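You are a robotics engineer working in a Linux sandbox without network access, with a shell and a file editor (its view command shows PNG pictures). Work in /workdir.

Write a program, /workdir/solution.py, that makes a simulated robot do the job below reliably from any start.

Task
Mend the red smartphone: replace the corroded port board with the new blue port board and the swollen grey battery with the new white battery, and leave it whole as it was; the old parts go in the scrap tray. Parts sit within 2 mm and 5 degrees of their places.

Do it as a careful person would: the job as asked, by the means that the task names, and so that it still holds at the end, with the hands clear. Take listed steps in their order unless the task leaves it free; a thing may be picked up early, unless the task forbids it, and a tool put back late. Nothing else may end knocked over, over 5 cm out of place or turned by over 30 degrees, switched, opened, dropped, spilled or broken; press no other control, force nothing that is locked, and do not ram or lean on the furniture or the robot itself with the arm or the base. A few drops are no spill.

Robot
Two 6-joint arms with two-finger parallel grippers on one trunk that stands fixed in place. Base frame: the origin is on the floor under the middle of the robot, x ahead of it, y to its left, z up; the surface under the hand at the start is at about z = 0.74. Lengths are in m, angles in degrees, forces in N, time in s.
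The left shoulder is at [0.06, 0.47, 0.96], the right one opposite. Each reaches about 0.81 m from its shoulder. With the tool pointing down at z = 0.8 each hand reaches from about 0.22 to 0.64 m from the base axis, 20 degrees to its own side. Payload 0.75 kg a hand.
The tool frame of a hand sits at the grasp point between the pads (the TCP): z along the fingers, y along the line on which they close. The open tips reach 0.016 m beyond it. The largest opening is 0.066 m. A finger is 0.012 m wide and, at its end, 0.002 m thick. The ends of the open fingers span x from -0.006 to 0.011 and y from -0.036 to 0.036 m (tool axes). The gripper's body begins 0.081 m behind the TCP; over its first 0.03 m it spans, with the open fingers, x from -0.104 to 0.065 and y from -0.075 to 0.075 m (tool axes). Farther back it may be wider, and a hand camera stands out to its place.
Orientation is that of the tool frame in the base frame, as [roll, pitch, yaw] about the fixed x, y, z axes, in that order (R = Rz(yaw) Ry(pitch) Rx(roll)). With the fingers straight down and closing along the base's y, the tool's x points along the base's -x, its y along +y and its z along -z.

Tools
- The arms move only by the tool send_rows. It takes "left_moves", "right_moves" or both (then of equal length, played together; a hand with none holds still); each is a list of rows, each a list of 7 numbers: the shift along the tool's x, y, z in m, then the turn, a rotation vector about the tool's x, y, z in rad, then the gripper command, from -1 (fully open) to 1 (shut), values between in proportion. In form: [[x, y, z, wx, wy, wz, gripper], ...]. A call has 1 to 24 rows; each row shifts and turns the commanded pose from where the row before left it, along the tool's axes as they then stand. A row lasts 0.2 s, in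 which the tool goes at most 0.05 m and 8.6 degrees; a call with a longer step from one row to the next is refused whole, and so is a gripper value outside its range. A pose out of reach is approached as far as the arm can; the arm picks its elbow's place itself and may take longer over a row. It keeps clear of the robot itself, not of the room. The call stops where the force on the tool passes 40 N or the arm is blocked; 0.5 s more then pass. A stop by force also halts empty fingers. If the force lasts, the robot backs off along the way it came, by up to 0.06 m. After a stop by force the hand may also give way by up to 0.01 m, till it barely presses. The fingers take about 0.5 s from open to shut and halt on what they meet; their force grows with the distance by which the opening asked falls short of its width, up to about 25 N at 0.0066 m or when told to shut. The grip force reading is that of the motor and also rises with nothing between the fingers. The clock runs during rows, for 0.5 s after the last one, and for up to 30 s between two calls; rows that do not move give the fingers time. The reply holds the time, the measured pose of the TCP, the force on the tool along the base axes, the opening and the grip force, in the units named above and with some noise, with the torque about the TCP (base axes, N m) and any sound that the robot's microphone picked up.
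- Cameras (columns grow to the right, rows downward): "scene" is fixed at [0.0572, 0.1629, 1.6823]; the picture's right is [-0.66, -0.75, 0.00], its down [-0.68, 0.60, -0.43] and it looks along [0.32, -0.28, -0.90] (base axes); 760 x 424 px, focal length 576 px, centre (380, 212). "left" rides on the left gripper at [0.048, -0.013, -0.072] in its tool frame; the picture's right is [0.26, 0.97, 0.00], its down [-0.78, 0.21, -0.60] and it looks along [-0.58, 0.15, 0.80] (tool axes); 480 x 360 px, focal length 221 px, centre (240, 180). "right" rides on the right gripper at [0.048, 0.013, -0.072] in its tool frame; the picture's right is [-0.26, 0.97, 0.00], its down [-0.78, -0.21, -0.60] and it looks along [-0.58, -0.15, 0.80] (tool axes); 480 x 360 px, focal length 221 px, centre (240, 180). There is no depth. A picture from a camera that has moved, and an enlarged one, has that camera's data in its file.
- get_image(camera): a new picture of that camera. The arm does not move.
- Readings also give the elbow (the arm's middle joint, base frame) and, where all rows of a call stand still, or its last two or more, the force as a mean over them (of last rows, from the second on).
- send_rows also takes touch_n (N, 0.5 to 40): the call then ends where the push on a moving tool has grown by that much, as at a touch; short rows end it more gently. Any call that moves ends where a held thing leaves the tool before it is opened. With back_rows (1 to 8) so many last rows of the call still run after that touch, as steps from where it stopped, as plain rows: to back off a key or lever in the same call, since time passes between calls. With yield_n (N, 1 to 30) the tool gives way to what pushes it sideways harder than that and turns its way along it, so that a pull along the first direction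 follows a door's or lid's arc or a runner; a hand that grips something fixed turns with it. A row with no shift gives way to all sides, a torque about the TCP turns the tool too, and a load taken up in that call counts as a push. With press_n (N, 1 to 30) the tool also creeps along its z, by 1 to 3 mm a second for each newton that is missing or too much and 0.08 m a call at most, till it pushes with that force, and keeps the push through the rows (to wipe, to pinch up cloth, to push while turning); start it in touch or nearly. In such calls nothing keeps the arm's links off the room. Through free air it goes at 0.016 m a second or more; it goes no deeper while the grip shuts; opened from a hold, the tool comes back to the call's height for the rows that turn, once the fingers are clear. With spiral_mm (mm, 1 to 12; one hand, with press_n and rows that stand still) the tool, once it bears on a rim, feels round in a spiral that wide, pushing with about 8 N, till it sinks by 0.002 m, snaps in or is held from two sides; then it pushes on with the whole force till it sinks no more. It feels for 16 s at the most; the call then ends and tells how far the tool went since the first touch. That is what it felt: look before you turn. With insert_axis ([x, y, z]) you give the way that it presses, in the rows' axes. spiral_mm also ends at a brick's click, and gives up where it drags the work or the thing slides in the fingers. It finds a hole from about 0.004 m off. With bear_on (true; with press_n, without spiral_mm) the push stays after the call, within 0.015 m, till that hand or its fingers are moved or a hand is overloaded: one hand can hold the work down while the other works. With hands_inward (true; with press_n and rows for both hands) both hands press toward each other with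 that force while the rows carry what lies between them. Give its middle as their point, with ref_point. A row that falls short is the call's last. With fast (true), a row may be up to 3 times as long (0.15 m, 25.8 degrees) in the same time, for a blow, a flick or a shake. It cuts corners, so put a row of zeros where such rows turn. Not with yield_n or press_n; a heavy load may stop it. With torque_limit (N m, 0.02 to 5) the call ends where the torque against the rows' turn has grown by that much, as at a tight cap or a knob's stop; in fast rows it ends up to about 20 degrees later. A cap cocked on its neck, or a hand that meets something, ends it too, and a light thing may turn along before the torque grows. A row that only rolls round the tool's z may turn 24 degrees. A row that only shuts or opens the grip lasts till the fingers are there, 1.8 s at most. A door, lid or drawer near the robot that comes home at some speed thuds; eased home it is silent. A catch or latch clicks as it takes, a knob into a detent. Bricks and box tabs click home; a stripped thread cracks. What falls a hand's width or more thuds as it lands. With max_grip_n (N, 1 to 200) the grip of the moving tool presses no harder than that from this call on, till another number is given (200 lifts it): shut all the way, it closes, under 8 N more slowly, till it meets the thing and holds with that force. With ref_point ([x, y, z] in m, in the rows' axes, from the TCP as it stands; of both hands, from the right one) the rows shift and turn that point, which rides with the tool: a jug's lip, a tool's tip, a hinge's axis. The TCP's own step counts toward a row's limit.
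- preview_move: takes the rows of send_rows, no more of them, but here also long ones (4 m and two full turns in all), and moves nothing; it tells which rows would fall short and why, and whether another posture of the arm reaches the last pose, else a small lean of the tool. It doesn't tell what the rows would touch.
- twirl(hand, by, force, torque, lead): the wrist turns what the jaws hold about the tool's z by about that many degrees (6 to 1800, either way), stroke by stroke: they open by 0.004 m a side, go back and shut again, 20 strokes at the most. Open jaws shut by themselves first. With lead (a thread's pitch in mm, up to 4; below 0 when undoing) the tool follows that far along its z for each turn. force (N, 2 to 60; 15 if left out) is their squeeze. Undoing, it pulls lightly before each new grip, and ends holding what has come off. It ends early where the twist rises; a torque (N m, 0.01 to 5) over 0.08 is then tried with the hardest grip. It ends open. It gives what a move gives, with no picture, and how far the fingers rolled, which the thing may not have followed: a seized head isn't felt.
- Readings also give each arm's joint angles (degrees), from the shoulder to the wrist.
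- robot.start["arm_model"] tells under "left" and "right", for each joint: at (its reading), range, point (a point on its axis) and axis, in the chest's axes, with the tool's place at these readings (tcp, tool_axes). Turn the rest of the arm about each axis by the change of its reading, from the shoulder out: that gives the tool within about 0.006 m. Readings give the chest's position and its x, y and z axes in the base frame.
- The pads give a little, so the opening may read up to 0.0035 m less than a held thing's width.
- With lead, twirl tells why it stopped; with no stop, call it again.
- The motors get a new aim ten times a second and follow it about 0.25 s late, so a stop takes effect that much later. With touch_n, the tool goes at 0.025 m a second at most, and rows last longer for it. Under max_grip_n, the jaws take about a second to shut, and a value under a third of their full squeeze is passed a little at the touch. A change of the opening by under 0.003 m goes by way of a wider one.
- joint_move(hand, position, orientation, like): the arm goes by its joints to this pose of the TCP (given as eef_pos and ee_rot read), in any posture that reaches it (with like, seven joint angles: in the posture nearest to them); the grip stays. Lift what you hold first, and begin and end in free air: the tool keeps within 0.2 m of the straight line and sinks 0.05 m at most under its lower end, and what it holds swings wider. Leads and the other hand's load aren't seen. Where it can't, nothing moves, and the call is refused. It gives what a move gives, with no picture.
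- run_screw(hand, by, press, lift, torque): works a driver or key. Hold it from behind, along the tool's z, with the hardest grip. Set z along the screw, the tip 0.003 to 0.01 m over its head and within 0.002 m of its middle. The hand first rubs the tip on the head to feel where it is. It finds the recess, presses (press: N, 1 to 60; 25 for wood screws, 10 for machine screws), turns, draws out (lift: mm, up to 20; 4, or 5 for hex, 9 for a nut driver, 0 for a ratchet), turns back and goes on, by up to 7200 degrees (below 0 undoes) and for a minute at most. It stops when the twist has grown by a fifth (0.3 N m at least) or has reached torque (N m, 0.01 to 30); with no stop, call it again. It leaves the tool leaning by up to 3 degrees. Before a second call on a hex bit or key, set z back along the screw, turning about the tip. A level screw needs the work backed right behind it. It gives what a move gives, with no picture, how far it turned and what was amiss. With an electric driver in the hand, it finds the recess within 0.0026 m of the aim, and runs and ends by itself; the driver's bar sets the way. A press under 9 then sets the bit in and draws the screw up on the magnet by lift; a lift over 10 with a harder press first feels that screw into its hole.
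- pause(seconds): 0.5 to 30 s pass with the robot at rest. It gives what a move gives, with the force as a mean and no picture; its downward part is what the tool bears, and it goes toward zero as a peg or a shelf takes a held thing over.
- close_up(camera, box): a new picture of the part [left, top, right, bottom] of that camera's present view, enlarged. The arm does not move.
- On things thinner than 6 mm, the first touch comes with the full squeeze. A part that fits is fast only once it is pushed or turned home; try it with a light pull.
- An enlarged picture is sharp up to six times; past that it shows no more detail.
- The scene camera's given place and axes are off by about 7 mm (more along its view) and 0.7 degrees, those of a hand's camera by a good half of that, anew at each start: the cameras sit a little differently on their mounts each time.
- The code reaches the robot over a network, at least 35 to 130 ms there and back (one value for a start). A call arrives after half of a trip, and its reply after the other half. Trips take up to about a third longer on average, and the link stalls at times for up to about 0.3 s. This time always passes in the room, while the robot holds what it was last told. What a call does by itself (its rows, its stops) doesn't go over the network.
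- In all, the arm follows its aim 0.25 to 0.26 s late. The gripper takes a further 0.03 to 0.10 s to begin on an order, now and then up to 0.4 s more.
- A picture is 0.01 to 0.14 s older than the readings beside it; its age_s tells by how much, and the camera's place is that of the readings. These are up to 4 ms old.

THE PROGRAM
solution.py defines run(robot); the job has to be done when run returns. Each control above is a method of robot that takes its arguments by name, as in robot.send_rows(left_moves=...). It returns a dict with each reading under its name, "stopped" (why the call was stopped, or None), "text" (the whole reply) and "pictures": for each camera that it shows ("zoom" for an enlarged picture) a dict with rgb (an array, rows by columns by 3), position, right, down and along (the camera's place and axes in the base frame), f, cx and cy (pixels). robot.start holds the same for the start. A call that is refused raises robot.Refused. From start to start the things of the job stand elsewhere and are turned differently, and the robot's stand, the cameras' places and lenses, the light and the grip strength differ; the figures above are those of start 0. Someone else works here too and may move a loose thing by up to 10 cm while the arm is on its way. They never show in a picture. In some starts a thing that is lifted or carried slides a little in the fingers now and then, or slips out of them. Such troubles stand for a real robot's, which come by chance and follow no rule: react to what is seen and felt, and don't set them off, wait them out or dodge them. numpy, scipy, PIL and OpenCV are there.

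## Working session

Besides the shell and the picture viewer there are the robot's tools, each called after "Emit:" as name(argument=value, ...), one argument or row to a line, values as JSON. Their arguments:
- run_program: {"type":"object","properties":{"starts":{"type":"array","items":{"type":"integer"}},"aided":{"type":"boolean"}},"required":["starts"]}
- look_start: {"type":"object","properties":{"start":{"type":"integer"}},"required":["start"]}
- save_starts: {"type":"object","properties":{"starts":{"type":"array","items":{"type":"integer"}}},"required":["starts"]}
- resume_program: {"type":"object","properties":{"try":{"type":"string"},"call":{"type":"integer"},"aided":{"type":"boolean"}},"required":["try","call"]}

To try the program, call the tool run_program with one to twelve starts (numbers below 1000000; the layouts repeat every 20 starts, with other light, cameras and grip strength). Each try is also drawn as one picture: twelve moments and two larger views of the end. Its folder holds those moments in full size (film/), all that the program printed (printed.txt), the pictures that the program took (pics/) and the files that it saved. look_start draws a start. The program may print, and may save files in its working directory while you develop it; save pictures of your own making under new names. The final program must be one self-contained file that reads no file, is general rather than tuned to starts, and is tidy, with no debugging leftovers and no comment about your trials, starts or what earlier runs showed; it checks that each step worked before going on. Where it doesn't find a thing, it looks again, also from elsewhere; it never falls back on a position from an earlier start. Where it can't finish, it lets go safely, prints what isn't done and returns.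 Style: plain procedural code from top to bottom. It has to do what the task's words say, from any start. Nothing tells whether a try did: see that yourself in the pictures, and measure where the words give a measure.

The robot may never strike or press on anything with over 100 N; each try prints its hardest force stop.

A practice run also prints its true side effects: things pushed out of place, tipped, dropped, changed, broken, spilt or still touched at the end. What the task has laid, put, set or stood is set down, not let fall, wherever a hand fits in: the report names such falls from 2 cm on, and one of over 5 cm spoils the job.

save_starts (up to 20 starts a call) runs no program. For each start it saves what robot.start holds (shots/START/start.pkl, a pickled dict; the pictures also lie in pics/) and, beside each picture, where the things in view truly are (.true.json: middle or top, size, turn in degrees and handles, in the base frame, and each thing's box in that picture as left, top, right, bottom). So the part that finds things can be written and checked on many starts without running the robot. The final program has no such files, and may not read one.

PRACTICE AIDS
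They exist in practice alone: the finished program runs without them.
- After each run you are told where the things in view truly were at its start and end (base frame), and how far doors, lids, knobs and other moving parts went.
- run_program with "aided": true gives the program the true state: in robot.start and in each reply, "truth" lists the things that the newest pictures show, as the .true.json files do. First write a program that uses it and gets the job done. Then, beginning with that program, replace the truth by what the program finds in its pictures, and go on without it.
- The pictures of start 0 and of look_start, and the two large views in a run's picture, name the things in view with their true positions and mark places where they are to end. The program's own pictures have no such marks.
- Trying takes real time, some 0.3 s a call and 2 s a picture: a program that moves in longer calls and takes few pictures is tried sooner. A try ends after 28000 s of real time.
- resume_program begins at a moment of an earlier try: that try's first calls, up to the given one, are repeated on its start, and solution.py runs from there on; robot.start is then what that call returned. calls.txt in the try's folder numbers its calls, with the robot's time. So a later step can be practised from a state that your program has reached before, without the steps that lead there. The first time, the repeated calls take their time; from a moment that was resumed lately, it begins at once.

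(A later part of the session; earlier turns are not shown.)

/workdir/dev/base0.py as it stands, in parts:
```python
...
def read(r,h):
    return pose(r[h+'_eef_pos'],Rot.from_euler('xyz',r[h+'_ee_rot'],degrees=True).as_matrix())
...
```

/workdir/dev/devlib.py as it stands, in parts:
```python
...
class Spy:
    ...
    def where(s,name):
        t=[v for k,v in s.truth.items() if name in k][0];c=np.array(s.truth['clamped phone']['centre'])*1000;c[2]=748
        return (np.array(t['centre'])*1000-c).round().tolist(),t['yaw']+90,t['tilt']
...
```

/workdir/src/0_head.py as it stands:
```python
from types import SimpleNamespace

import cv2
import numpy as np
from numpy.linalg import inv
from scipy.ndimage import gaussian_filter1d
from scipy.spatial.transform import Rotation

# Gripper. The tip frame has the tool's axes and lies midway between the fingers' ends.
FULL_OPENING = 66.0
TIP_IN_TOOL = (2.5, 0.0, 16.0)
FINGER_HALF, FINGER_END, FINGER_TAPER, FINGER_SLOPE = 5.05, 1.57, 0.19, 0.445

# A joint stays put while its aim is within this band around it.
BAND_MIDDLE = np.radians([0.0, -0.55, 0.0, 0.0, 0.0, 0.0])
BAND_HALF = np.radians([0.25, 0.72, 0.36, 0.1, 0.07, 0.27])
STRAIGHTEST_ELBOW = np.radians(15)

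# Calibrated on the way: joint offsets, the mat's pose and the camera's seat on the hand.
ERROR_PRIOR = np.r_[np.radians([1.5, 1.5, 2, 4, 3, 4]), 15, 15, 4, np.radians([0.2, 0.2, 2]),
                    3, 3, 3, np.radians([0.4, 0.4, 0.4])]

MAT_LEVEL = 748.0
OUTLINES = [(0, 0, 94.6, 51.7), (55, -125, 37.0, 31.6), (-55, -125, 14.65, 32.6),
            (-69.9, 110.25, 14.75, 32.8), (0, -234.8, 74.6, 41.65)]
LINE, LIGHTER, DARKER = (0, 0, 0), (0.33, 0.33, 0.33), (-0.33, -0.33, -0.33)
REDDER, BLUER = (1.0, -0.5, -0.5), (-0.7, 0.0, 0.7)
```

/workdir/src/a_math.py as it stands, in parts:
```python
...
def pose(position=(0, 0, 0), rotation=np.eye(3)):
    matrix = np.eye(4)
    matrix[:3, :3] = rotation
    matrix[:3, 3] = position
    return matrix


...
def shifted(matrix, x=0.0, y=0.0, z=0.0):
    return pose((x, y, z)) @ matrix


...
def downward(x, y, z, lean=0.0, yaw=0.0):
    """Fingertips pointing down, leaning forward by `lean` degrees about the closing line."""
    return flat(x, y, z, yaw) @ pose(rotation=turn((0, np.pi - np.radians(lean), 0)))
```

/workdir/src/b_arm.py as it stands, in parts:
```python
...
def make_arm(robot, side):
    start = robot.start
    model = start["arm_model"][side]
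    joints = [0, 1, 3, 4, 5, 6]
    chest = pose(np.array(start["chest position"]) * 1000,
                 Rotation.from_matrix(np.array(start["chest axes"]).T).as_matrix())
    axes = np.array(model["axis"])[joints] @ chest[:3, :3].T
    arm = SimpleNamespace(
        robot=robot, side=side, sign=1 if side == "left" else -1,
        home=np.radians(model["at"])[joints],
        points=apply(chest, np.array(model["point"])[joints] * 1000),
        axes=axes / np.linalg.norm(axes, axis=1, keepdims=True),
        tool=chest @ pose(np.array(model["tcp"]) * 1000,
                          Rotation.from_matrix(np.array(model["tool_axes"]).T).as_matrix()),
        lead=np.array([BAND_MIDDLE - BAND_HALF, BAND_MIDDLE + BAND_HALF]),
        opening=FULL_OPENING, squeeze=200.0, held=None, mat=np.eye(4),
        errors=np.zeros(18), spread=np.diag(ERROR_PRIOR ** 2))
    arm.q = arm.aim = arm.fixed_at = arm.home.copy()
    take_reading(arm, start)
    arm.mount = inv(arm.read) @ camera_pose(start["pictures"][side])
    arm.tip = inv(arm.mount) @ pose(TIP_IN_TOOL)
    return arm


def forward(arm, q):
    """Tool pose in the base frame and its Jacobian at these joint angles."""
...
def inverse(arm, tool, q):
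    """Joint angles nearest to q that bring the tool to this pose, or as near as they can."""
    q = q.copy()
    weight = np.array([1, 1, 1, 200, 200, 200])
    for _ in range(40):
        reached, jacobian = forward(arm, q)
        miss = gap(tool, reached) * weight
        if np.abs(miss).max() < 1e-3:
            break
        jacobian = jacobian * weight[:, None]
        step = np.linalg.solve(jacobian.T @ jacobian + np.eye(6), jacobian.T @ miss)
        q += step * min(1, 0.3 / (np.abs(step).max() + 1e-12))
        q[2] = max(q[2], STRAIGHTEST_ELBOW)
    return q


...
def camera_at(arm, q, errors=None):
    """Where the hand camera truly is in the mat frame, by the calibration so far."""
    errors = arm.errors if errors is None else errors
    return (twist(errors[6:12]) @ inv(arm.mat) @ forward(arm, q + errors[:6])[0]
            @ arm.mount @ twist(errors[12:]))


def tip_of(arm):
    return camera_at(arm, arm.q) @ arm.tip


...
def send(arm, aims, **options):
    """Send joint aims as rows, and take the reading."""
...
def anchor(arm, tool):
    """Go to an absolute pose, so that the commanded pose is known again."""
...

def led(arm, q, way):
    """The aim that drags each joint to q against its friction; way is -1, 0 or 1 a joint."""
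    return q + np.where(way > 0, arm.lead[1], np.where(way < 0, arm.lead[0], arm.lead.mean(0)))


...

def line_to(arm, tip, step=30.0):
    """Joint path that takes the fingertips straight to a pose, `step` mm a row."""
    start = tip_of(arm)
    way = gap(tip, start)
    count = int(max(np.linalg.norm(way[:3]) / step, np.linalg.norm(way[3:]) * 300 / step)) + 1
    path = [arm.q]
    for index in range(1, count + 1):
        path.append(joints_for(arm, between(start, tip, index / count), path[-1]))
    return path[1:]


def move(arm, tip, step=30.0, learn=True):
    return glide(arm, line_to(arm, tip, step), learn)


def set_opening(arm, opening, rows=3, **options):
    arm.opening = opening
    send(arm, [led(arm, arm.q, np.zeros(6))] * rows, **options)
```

```bash
cd /workdir; python3 - <<'EOF'
s=open('src/b_arm.py').read()
i=s.index('def led(');j=s.index('def line_to(')
s=s[:i]+'''def led(arm, q, way=np.zeros(6)):
    """The aim that holds each joint at q against gravity, and drags it against friction.

    `way` is -1, 0 or 1 for each joint."""
    tool, jacobian = forward(arm, q)
    sag = np.radians(jacobian[2] * SAG_PER_LEVER + SAG)
    return q + sag + arm.trim + way * (np.radians(FRICTION) + FRICTION_PER_SAG * np.abs(sag))


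def glide(arm, path, learn=True):
    """Follow a path of joint angles. In free air, learn from where the joints come to rest."""
    points = [arm.q] + list(path)
    aims = []
    for last, point in zip(points, points[1:]):
        way = np.clip((point - last) * len(path) / 0.001, -1, 1)
        if not aims and len(path) > 1:
            aims.append(led(arm, last, 0.7 * way))
        aims.append(led(arm, point, way))
    if np.linalg.norm(gap(forward(arm, aims[-1])[0], forward(arm, arm.aim)[0])[:3]) < 3:
        aims.insert(0, aims[0] + (0, np.radians(0.35) * (-way[1] or 1), 0, 0, 0, 0))
    done = send(arm, aims + aims[-1:])
    if learn and done:
        dragged = np.abs(way) > 0.9
        dragged[3:5] = True
        arm.trim = arm.trim + 0.2 * dragged * np.clip(points[-1] - arm.q, -0.005, 0.005)
    return done


'''+s[j:]
s=s.replace("lead=np.array([BAND_MIDDLE - BAND_HALF, BAND_MIDDLE + BAND_HALF]),","trim=np.zeros(6),")
s=s.replace('''def set_opening(''','''def settle(arm, goal, across=0.6, height=0.8, angle=0.6, tries=14):
    """Nudge the fingertips until they are within these tolerances (mm, degrees) of a pose.

    The three big joints stick, so each is moved only when that is worth it."""
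    scale = 1 / np.r_[across, across, height, np.radians([1.5 * angle, 1.5 * angle, angle])]
    stuck = np.zeros(6)
    for attempt in range(tries + 1):
        tip = tip_of(arm)
        miss = gap(goal, tip) * scale
        if max(np.hypot(*miss[:2]), *np.abs(miss[2:])) < 1:
            return True
        if attempt == tries:
            return False
        jacobian = np.transpose([gap(camera_at(arm, arm.q + step) @ arm.tip, tip) / 1e-4
                                 for step in np.eye(6) * 1e-4]) * scale[:, None]
        options = []
        for choice in np.ndindex(2, 2, 2, 2):
            free = np.array([*choice[:3], 1, 1, choice[3]], bool)
            step = np.zeros(6)
            part = jacobian[:, free]
            step[free] = np.linalg.solve(part.T @ part + 500 * np.eye(free.sum()), part.T @ miss)
            cost = np.sum((miss - jacobian @ step) ** 2) + 0.3 * sum(choice[:3]) + 0.1 * choice[3]
            options.append((cost, tuple(step)))
        step = np.array(min(options)[1])
        before = arm.q
        extra = np.where(stuck * step > 0, stuck, 0)
        if not glide(arm, [before + step + extra]):
            return False
        lazy = (np.abs(arm.q - before) < 0.3 * np.abs(step)) & BIG_JOINTS
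        stuck = np.where(lazy, np.clip(extra + np.sign(step) * 0.0012, -0.005, 0.005), 0)


def set_opening(''').replace("[led(arm, arm.q, np.zeros(6))] * rows","[arm.aim] * rows")
open('src/b_arm.py','w').write(s)
s=open('src/0_head.py').read()
i=s.index('# A joint stays');j=s.index('STRAIGHTEST')
s=s[:i]+'''# How far (degrees) each joint's aim must lie beyond the joint to hold it up and to drag it.
SAG = np.array([0, 0, -0.1, 0, -0.04, 0])
SAG_PER_LEVER = np.array([0, 0.0024, 0.0012, 0.003, 0.0006, 0])
FRICTION = np.array([0.27, 0.3, 0.2, 0.1, 0.06, 0.24])
FRICTION_PER_SAG = np.array([0, 0.31, 0.28, 0, 0, 0])
BIG_JOINTS = np.array([True, True, True, False, False, True])
'''+s[j:]
open('src/0_head.py','w').write(s)
EOF
python3 - <<'EOF'
import sys; sys.path.insert(0,'/workdir/dev')
from devlib import *
arms,log=pickle.load(open('/workdir/runs/010_start1/log.pkl','rb'))
for a in arms:
  a.trim=0
  for P in sorted({l['tag'][:3] for l in log}):
    q=[l for l in log if l['side']==a.side and l['tag'][:3]==P][5]['q'];print(P,forward(a,q)[1][2],np.degrees(led(a,q)-q))
EOF
cat > solution.py <<'EOF'
import sys; sys.path.insert(0,'/workdir/dev')
from devlib import *
import devlib
def run(robot):
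    robot=Spy(robot)
    for side in ('left','right'):
        a=make_arm(robot,side)
        anchor(a,downward(300,a.sign*250,950))
        for x,y,lean in [(320,0,0),(410,0,10),(460,0,20),(360,a.sign*120,0),(430,a.sign*50,5)]:
            G=downward(x,y,850,lean);move(a,G);e0=gap(tip_of(a),G)[:3]
            n=robot.n;ok=settle(a,G,0.4,0.8);n=robot.n-n
            o=[]
            for st in (2,7):
                G2=shifted(G,z=-6.9);move(a,G2,st);o.append(gap(tip_of(a),G2)[:3])
                m=robot.n;ok2=settle(a,G2,1,0.5);o.append(robot.n-m)
                G3=shifted(tip_of(a),z=6.9);move(a,G3,st);o.append(gap(tip_of(a),G3)[:3])
                m=robot.n;ok2=settle(a,G,0.4,0.8);o.append(robot.n-m)
            with np.printoptions(precision=1): print(e0,ok,n,*o)
        print(np.degrees(a.trim))
        move(a,downward(300,a.sign*250,950))
EOF
```

```text
(300, 250, 0) [  -0.   -318.55 -232.35    1.47    1.64    0.  ] [ 0.   -0.76 -0.38  0.   -0.04  0.  ]
(320, 90, 0) [  -0.   -453.21 -251.55    1.79   11.2     0.  ] [ 0.   -1.09 -0.4   0.01 -0.03  0.  ]
(400, 130, 0) [  -0.   -471.73 -258.      2.06   10.14    0.  ] [ 0.   -1.13 -0.41  0.01 -0.03  0.  ]
(440, 80, 10) [  -0.   -533.48 -291.98  -28.23  -10.38    0.  ] [ 0.   -1.28 -0.45 -0.08 -0.05  0.  ]
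(470, 100, 22) [  -0.   -542.57 -310.27  -47.02  -31.67   -0.  ] [ 0.   -1.3  -0.47 -0.14 -0.06  0.  ]
(300, 250, 0) [   0.   -326.2  -227.32    0.28    2.14    0.  ] [ 0.   -0.78 -0.37  0.   -0.04  0.  ]
(320, 90, 0) [   0.   -446.61 -246.27    1.93   13.      0.  ] [ 0.   -1.07 -0.4   0.01 -0.03  0.  ]
(400, 130, 0) [   0.   -476.46 -260.55   -0.64    6.53    0.  ] [ 0.   -1.14 -0.41 -0.   -0.04  0.  ]
(440, 80, 10) [   0.   -525.27 -284.18  -22.75   -5.67   -0.  ] [ 0.   -1.26 -0.44 -0.07 -0.04  0.  ]
(470, 100, 22) [   0.   -531.4  -301.17  -45.1   -26.22   -0.  ] [ 0.   -1.28 -0.46 -0.14 -0.06  0.  ]
```

Emit:
run_program(
  starts=[1,3],
)

```text
start 1: the program ran to its end; ended at 331 s after 283 calls; force stops 0; side effects: none; picture: runs/012_start1/film.png
truly, at the start (base frame, m): new blue port board middle [0.358, -0.125, 0.756], turned -90.0 degrees; new white battery middle [0.468, -0.125, 0.757], turned -90.0 degrees; red back cover middle [0.413, 0.0, 0.776], turned -90.0 degrees; scrap tray top [0.448, 0.215, 0.752], turned -90.0 degrees; scrap tray middle [0.448, 0.215, 0.757], turned -90.0 degrees; clamped phone middle [0.413, 0.0, 0.764], turned -90.0 degrees; blue work board middle [0.413, 0.0, 0.747], turned -90.0 degrees; repair leaflet middle [0.719, 0.017, 0.873], turned -96.0 degrees
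truly, at the end (base frame, m): new blue port board middle [0.358, -0.125, 0.756], turned -90.0 degrees; new white battery middle [0.468, -0.125, 0.757], turned -90.0 degrees; red back cover middle [0.413, 0.0, 0.776], turned -90.0 degrees; scrap tray top [0.448, 0.215, 0.752], turned -90.0 degrees; scrap tray middle [0.448, 0.215, 0.757], turned -90.0 degrees; clamped phone middle [0.413, 0.0, 0.764], turned -90.0 degrees; blue work board middle [0.413, 0.0, 0.747], turned -90.0 degrees
[-1.2 -0.4 -0.6] True 1 [-1.5 -0.4 -0.9] 4 [-0.6  1.1 -2.5] 5 [-0.6 -1.3  2.1] 1 [0.1 0.  1.6] 1
[2.4 0.9 1.3] True 4 [ 0.9 -1.2  1.8] 11 [-0.6  0.9 -2.9] 4 [ 0.5 -1.1  2.1] 10 [-0.3  0.7 -1. ] 2
[0.4 1.  1.3] True 8 [ 1.  -0.6  0.7] 1 [ 0.5 -0.9  1.6] 10 [ 0.5 -0.8  1. ] 1 [-0.8  0.9 -3.5] 2
[ 0.6 -3.   0.7] True 4 [ 0.7 -0.5  0.3] 0 [-1.2  0.9 -2.4] 4 [ 0.7 -1.3  1.4] 1 [-1.5  1.4 -1.7] 11
[0.4 0.6 0.9] True 6 [ 0.8 -1.5  1.4] 6 [-0.8  0.5 -1.7] 1 [ 0.9 -0.3  1.3] 9 [-0.5  0.7 -1.6] 3
[-0.04 -0.1   0.18 -0.17 -0.02  0.07]
[-1.5 -1.6 -0.5] True 2 [-0.4 -0.   0. ] 0 [-0.9 -1.1 -3.5] 2 [1.1 1.4 1.9] 4 [-0.9 -1.3 -2.1] 13
[ 0.1 -1.9  0.7] True 4 [ 0.3 -0.1  1.9] 2 [-0.5 -0.4 -0.8] 9 [1.1 1.3 1.8] 2 [-1.2 -0.8 -3.2] 3
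[-1.4  0.6  3. ] False 14 [0.7 0.7 2.2] 4 [-0.2  0.7 -0.8] 8 [-0.6 -0.   2.9] 4 [-2.1 -0.8 -3.4] 9
[ 1.4  0.5 -0.4] True 3 [0.7 0.6 0.9] 1 [-0.9 -0.7 -3.1] 3 [1.6 0.3 2.3] 5 [-1.4 -1.8 -2.9] 8
[ 0.4 -2.   0.2] True 4 [-0.4 -0.7  0.2] 0 [-1.  -0.8 -2.4] 2 [1.3 0.2 1.4] 1 [-0.2 -0.5 -2. ] 12
[ 0.11  0.15 -0.43 -0.1   0.4   0.11]

start 3: the program ran to its end; ended at 369 s after 304 calls; force stops 0; side effects: none; picture: runs/012_start3/film.png
truly, at the start (base frame, m): new blue port board middle [0.308, -0.125, 0.756], turned -90.0 degrees; new white battery middle [0.418, -0.125, 0.757], turned -90.0 degrees; red back cover middle [0.363, 0.0, 0.776], turned -90.0 degrees; scrap tray top [0.398, 0.215, 0.752], turned -90.0 degrees; scrap tray middle [0.398, 0.215, 0.757], turned -90.0 degrees; clamped phone middle [0.363, 0.0, 0.764], turned -90.0 degrees; blue work board middle [0.363, 0.0, 0.747], turned -90.0 degrees; repair leaflet middle [0.657, -0.024, 0.873], turned -93.0 degrees
truly, at the end (base frame, m): new blue port board middle [0.308, -0.125, 0.756], turned -90.0 degrees; new white battery middle [0.418, -0.125, 0.757], turned -90.0 degrees; red back cover middle [0.363, 0.0, 0.776], turned -90.0 degrees; scrap tray top [0.398, 0.215, 0.752], turned -90.0 degrees; scrap tray middle [0.398, 0.215, 0.757], turned -90.0 degrees; clamped phone middle [0.363, 0.0, 0.764], turned -90.0 degrees; blue work board middle [0.363, 0.0, 0.747], turned -90.0 degrees; repair leaflet middle [0.657, -0.024, 0.873], turned -93.0 degrees
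[-1.6 -1.5 -0.6] True 3 [ 0.6 -0.8  0.9] 3 [-0.1  0.3 -0.9] 3 [ 0.5 -0.1  1.2] 3 [-0.4  0.8 -1.1] 1
[1.2 1.1 1.6] True 5 [ 1.4 -0.4  1.9] 2 [ 1.1 -1.3  1.7] 11 [ 0.2 -0.6  0.6] 1 [ 1.1 -1.   3.4] 3
[1.3 1.1 1.3] True 9 [0.5 0.6 1.4] 1 [ 0.3  0.  -2.3] 14 [ 0.6 -0.6 -1.5] 6 [ 1.7 -1.8  1.5] 14
[ 0.2 -0.6 -0.9] True 1 [0.8 0.2 0.6] 1 [-0.5  0.3 -1.3] 3 [0.2 0.1 0.6] 1 [-0.5  0.6 -1.9] 3
[-0.2  0.6  1.4] True 3 [-0.1  1.  -0.5] 1 [ 0.5 -0.3  0.3] 3 [ 0.4 -0.3  0.1] 0 [ 0.7  0.9 -1.8] 5
[ 0.05 -0.29  0.07 -0.17 -0.02  0.24]
[-0.9 -2.   0.4] True 3 [ 0.6  0.6 -0.1] 0 [-0.5 -0.6 -3.4] 12 [1.8 1.2 1.3] 7 [-0.5 -1.  -3.9] 2
[-0.4 -1.3 -0.6] True 6 [1.3 1.1 2.3] 1 [-0.8 -0.6 -2. ] 1 [0.4 0.6 2.9] 2 [-0.8 -0.3 -1.4] 14
[-1.  -0.2 -0.3] True 9 [0.3 1.  1.4] 5 [-0.3  0.1 -1.6] 3 [-0.4  0.7  0.8] 9 [0.4 0.7 2.9] 2
[ 1.   0.9 -1.6] True 14 [-1.2 -2.1 -2.3] 4 [-1.2 -0.5 -2.5] 6 [-0.4  0.2 -0.2] 0 [-0.4  0.2 -0.1] 12
[ 0.4 -0.6 -0.2] False 14 [ 0.2 -1.   0.8] 1 [-0.9 -1.2 -1.3] 8 [ 0.2 -0.9  0.9] 2 [-0.9 -1.3 -3. ] 13
[ 0.03 -0.01 -0.28 -0.07  0.31  0.07]
```

```bash
cd /workdir; ls; ls runs; wc -l src/*.py dev/*.py; cat src/0_head.py src/a_math.py src/b_arm.py
```

```text
dev
mont.py
pics
runs
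shots
solution.py
src
start0
002_start2
003_start2
004_start2
004_start7
004_start9
005_start9
006_start2
007_start2
007_start3
008_start2
009_start2
010_start1
010_start4
010_start6
011_start1
012_start1
012_start3
   30 src/0_head.py
   56 src/a_math.py
  194 src/b_arm.py
  203 src/c_vision.py
   92 src/d_locate.py
   25 dev/an1.py
   17 dev/an2.py
   25 dev/an3.py
   20 dev/an4.py
   35 dev/an5.py
   25 dev/an6.py
   54 dev/ba1.py
   21 dev/ba2.py
   45 dev/base0.py
   33 dev/devlib.py
   27 dev/fing.py
   32 dev/fing2.py
   13 dev/ortho.py
    9 dev/show.py
   68 dev/v0.py
 1024 total
from types import SimpleNamespace

import cv2
import numpy as np
from numpy.linalg import inv
from scipy.ndimage import gaussian_filter1d
from scipy.spatial.transform import Rotation

# Gripper. The tip frame has the tool's axes and lies midway between the fingers' ends.
FULL_OPENING = 66.0
TIP_IN_TOOL = (2.5, 0.0, 16.0)
FINGER_HALF, FINGER_END, FINGER_TAPER, FINGER_SLOPE = 5.05, 1.57, 0.19, 0.445

# How far (degrees) each joint's aim must lie beyond the joint to hold it up and to drag it.
SAG = np.array([0, 0, -0.1, 0, -0.04, 0])
SAG_PER_LEVER = np.array([0, 0.0024, 0.0012, 0.003, 0.0006, 0])
FRICTION = np.array([0.27, 0.3, 0.2, 0.1, 0.06, 0.24])
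FRICTION_PER_SAG = np.array([0, 0.31, 0.28, 0, 0, 0])
BIG_JOINTS = np.array([True, True, True, False, False, True])
STRAIGHTEST_ELBOW = np.radians(15)

# Calibrated on the way: joint offsets, the mat's pose and the camera's seat on the hand.
ERROR_PRIOR = np.r_[np.radians([1.5, 1.5, 2, 4, 3, 4]), 15, 15, 4, np.radians([0.2, 0.2, 2]),
                    3, 3, 3, np.radians([0.4, 0.4, 0.4])]

MAT_LEVEL = 748.0
OUTLINES = [(0, 0, 94.6, 51.7), (55, -125, 37.0, 31.6), (-55, -125, 14.65, 32.6),
            (-69.9, 110.25, 14.75, 32.8), (0, -234.8, 74.6, 41.65)]
LINE, LIGHTER, DARKER = (0, 0, 0), (0.33, 0.33, 0.33), (-0.33, -0.33, -0.33)
REDDER, BLUER = (1.0, -0.5, -0.5), (-0.7, 0.0, 0.7)
# ---------------------------------------------------------------- rigid motions

def pose(position=(0, 0, 0), rotation=np.eye(3)):
    matrix = np.eye(4)
    matrix[:3, :3] = rotation
    matrix[:3, 3] = position
    return matrix


def turn(rotvec):
    return cv2.Rodrigues(np.asarray(rotvec, float))[0]


def twist(vector):
    return pose(vector[:3], turn(vector[3:]))


def untwist(matrix):
    return np.r_[matrix[:3, 3], Rotation.from_matrix(matrix[:3, :3]).as_rotvec()]


def flat(x, y, z=0.0, yaw=0.0):
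    """A level pose; yaw in degrees."""
    return pose((x, y, z), turn((0, 0, np.radians(yaw))))


def yaw_of(matrix):
    return np.degrees(np.arctan2(-matrix[0, 1], matrix[1, 1]))


def tilt_of(matrix):
    return np.degrees(np.arccos(np.clip(matrix[2, 2], -1, 1)))


def shifted(matrix, x=0.0, y=0.0, z=0.0):
    return pose((x, y, z)) @ matrix


def apply(matrix, points):
    return np.asarray(points) @ matrix[:3, :3].T + matrix[:3, 3]


def gap(goal, present):
    """Shift and rotation vector from one pose to another, in their common frame."""
    return np.r_[goal[:3, 3] - present[:3, 3],
                 Rotation.from_matrix(goal[:3, :3] @ present[:3, :3].T).as_rotvec()]


def between(first, second, share):
    step = gap(second, first) * share
    return pose(first[:3, 3] + step[:3], turn(step[3:]) @ first[:3, :3])


def downward(x, y, z, lean=0.0, yaw=0.0):
    """Fingertips pointing down, leaning forward by `lean` degrees about the closing line."""
    return flat(x, y, z, yaw) @ pose(rotation=turn((0, np.pi - np.radians(lean), 0)))
# ---------------------------------------------------------------- arms

def make_arm(robot, side):
    start = robot.start
    model = start["arm_model"][side]
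    joints = [0, 1, 3, 4, 5, 6]
    chest = pose(np.array(start["chest position"]) * 1000,
                 Rotation.from_matrix(np.array(start["chest axes"]).T).as_matrix())
    axes = np.array(model["axis"])[joints] @ chest[:3, :3].T
    arm = SimpleNamespace(
        robot=robot, side=side, sign=1 if side == "left" else -1,
        home=np.radians(model["at"])[joints],
        points=apply(chest, np.array(model["point"])[joints] * 1000),
        axes=axes / np.linalg.norm(axes, axis=1, keepdims=True),
        tool=chest @ pose(np.array(model["tcp"]) * 1000,
                          Rotation.from_matrix(np.array(model["tool_axes"]).T).as_matrix()),
        trim=np.zeros(6),
        opening=FULL_OPENING, squeeze=200.0, held=None, mat=np.eye(4),
        errors=np.zeros(18), spread=np.diag(ERROR_PRIOR ** 2))
    arm.q = arm.aim = arm.fixed_at = arm.home.copy()
    take_reading(arm, start)
    arm.mount = inv(arm.read) @ camera_pose(start["pictures"][side])
    arm.tip = inv(arm.mount) @ pose(TIP_IN_TOOL)
    return arm


def forward(arm, q):
    """Tool pose in the base frame and its Jacobian at these joint angles."""
    chain = np.eye(4)
    axes, points = [], []
    for axis, point, angle in zip(arm.axes, arm.points, q - arm.home):
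        axes.append(chain[:3, :3] @ axis)
        points.append(apply(chain, point))
        rotation = turn(axis * angle)
        chain = chain @ pose(point - rotation @ point, rotation)
    tool = chain @ arm.tool
    return tool, np.vstack([np.cross(axes, tool[:3, 3] - np.array(points)).T, np.transpose(axes)])


def inverse(arm, tool, q):
    """Joint angles nearest to q that bring the tool to this pose, or as near as they can."""
    q = q.copy()
    weight = np.array([1, 1, 1, 200, 200, 200])
    for _ in range(40):
        reached, jacobian = forward(arm, q)
        miss = gap(tool, reached) * weight
        if np.abs(miss).max() < 1e-3:
            break
        jacobian = jacobian * weight[:, None]
        step = np.linalg.solve(jacobian.T @ jacobian + np.eye(6), jacobian.T @ miss)
        q += step * min(1, 0.3 / (np.abs(step).max() + 1e-12))
        q[2] = max(q[2], STRAIGHTEST_ELBOW)
    return q


def take_reading(arm, reply):
    arm.read = pose(np.array(reply[arm.side + "_eef_pos"]) * 1000,
                    Rotation.from_euler("xyz", reply[arm.side + "_ee_rot"], degrees=True).as_matrix())
    arm.q = inverse(arm, arm.read, np.radians(reply[arm.side + "_joint angles"])[[0, 1, 3, 4, 5, 6]])
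    arm.width = reply[arm.side + "_width"] * 1000
    arm.force = np.array(reply[arm.side + "_ft_force"])
    arm.reply = reply["text"]


def camera_at(arm, q, errors=None):
    """Where the hand camera truly is in the mat frame, by the calibration so far."""
    errors = arm.errors if errors is None else errors
    return (twist(errors[6:12]) @ inv(arm.mat) @ forward(arm, q + errors[:6])[0]
            @ arm.mount @ twist(errors[12:]))


def tip_of(arm):
    return camera_at(arm, arm.q) @ arm.tip


def joints_for(arm, tip, near=None):
    """The joint readings at which the fingertips truly have this pose in the mat frame."""
    errors = arm.errors
    tool = arm.mat @ inv(twist(errors[6:12])) @ tip @ inv(arm.mount @ twist(errors[12:]) @ arm.tip)
    return inverse(arm, tool, (arm.q if near is None else near) + errors[:6]) - errors[:6]


def send(arm, aims, **options):
    """Send joint aims as rows, and take the reading."""
    command = forward(arm, arm.aim)[0]
    grip = float(np.clip(1 - 2 * arm.opening / FULL_OPENING, -1, 1))
    rows = []
    for aim in aims:
        start, end = command, forward(arm, aim)[0]
        step = gap(end, start)
        count = int(max(np.linalg.norm(step[:3]) / 45, np.linalg.norm(step[3:]) / 0.14)) + 1
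        for index in range(1, count + 1):
            following = between(start, end, index / count)
            row = untwist(inv(command) @ following)
            rows.append([*map(float, row[:3] / 1000), *map(float, row[3:]), grip])
            command = following
    arm.aim = np.array(aims[-1])
    for first in range(0, len(rows), 24):
        reply = arm.robot.send_rows(**{arm.side + "_moves": rows[first:first + 24]}, **options)
        take_reading(arm, reply)
        if reply["stopped"]:
            print("stopped:", reply["stopped"])
            anchor(arm, arm.read)
            return False
    return True


def anchor(arm, tool):
    """Go to an absolute pose, so that the commanded pose is known again."""
    angles = Rotation.from_matrix(tool[:3, :3]).as_euler("xyz", degrees=True)
    reply = arm.robot.joint_move(hand=arm.side, position=[float(v) for v in tool[:3, 3] / 1000],
                                 orientation=[float(v) for v in angles])
    take_reading(arm, reply)
    arm.aim = inverse(arm, tool, arm.q)


def led(arm, q, way=np.zeros(6)):
    """The aim that holds each joint at q against gravity, and drags it against friction.

    `way` is -1, 0 or 1 for each joint."""
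    tool, jacobian = forward(arm, q)
    sag = np.radians(jacobian[2] * SAG_PER_LEVER + SAG)
    return q + sag + arm.trim + way * (np.radians(FRICTION) + FRICTION_PER_SAG * np.abs(sag))


def glide(arm, path, learn=True):
    """Follow a path of joint angles. In free air, learn from where the joints come to rest."""
    points = [arm.q] + list(path)
    aims = []
    for last, point in zip(points, points[1:]):
        way = np.clip((point - last) * len(path) / 0.001, -1, 1)
        if not aims and len(path) > 1:
            aims.append(led(arm, last, 0.7 * way))
        aims.append(led(arm, point, way))
    if np.linalg.norm(gap(forward(arm, aims[-1])[0], forward(arm, arm.aim)[0])[:3]) < 3:
        aims.insert(0, aims[0] + (0, np.radians(0.35) * (-way[1] or 1), 0, 0, 0, 0))
    done = send(arm, aims + aims[-1:])
    if learn and done:
        dragged = np.abs(way) > 0.9
        dragged[3:5] = True
        arm.trim = arm.trim + 0.2 * dragged * np.clip(points[-1] - arm.q, -0.005, 0.005)
    return done


def line_to(arm, tip, step=30.0):
    """Joint path that takes the fingertips straight to a pose, `step` mm a row."""
    start = tip_of(arm)
    way = gap(tip, start)
    count = int(max(np.linalg.norm(way[:3]) / step, np.linalg.norm(way[3:]) * 300 / step)) + 1
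    path = [arm.q]
    for index in range(1, count + 1):
        path.append(joints_for(arm, between(start, tip, index / count), path[-1]))
    return path[1:]


def move(arm, tip, step=30.0, learn=True):
    return glide(arm, line_to(arm, tip, step), learn)


def settle(arm, goal, across=0.6, height=0.8, angle=0.6, tries=14):
    """Nudge the fingertips until they are within these tolerances (mm, degrees) of a pose.

    The three big joints stick, so each is moved only when that is worth it."""
    scale = 1 / np.r_[across, across, height, np.radians([1.5 * angle, 1.5 * angle, angle])]
    stuck = np.zeros(6)
    for attempt in range(tries + 1):
        tip = tip_of(arm)
        miss = gap(goal, tip) * scale
        if max(np.hypot(*miss[:2]), *np.abs(miss[2:])) < 1:
            return True
        if attempt == tries:
            return False
        jacobian = np.transpose([gap(camera_at(arm, arm.q + step) @ arm.tip, tip) / 1e-4
                                 for step in np.eye(6) * 1e-4]) * scale[:, None]
        options = []
        for choice in np.ndindex(2, 2, 2, 2):
            free = np.array([*choice[:3], 1, 1, choice[3]], bool)
            step = np.zeros(6)
            part = jacobian[:, free]
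            step[free] = np.linalg.solve(part.T @ part + 500 * np.eye(free.sum()), part.T @ miss)
            cost = np.sum((miss - jacobian @ step) ** 2) + 0.3 * sum(choice[:3]) + 0.1 * choice[3]
            options.append((cost, tuple(step)))
        step = np.array(min(options)[1])
        before = arm.q
        extra = np.where(stuck * step > 0, stuck, 0)
        if not glide(arm, [before + step + extra]):
            return False
        lazy = (np.abs(arm.q - before) < 0.3 * np.abs(step)) & BIG_JOINTS
        stuck = np.where(lazy, np.clip(extra + np.sign(step) * 0.0012, -0.005, 0.005), 0)


def set_opening(arm, opening, rows=3, **options):
    arm.opening = opening
    send(arm, [arm.aim] * rows, **options)
```

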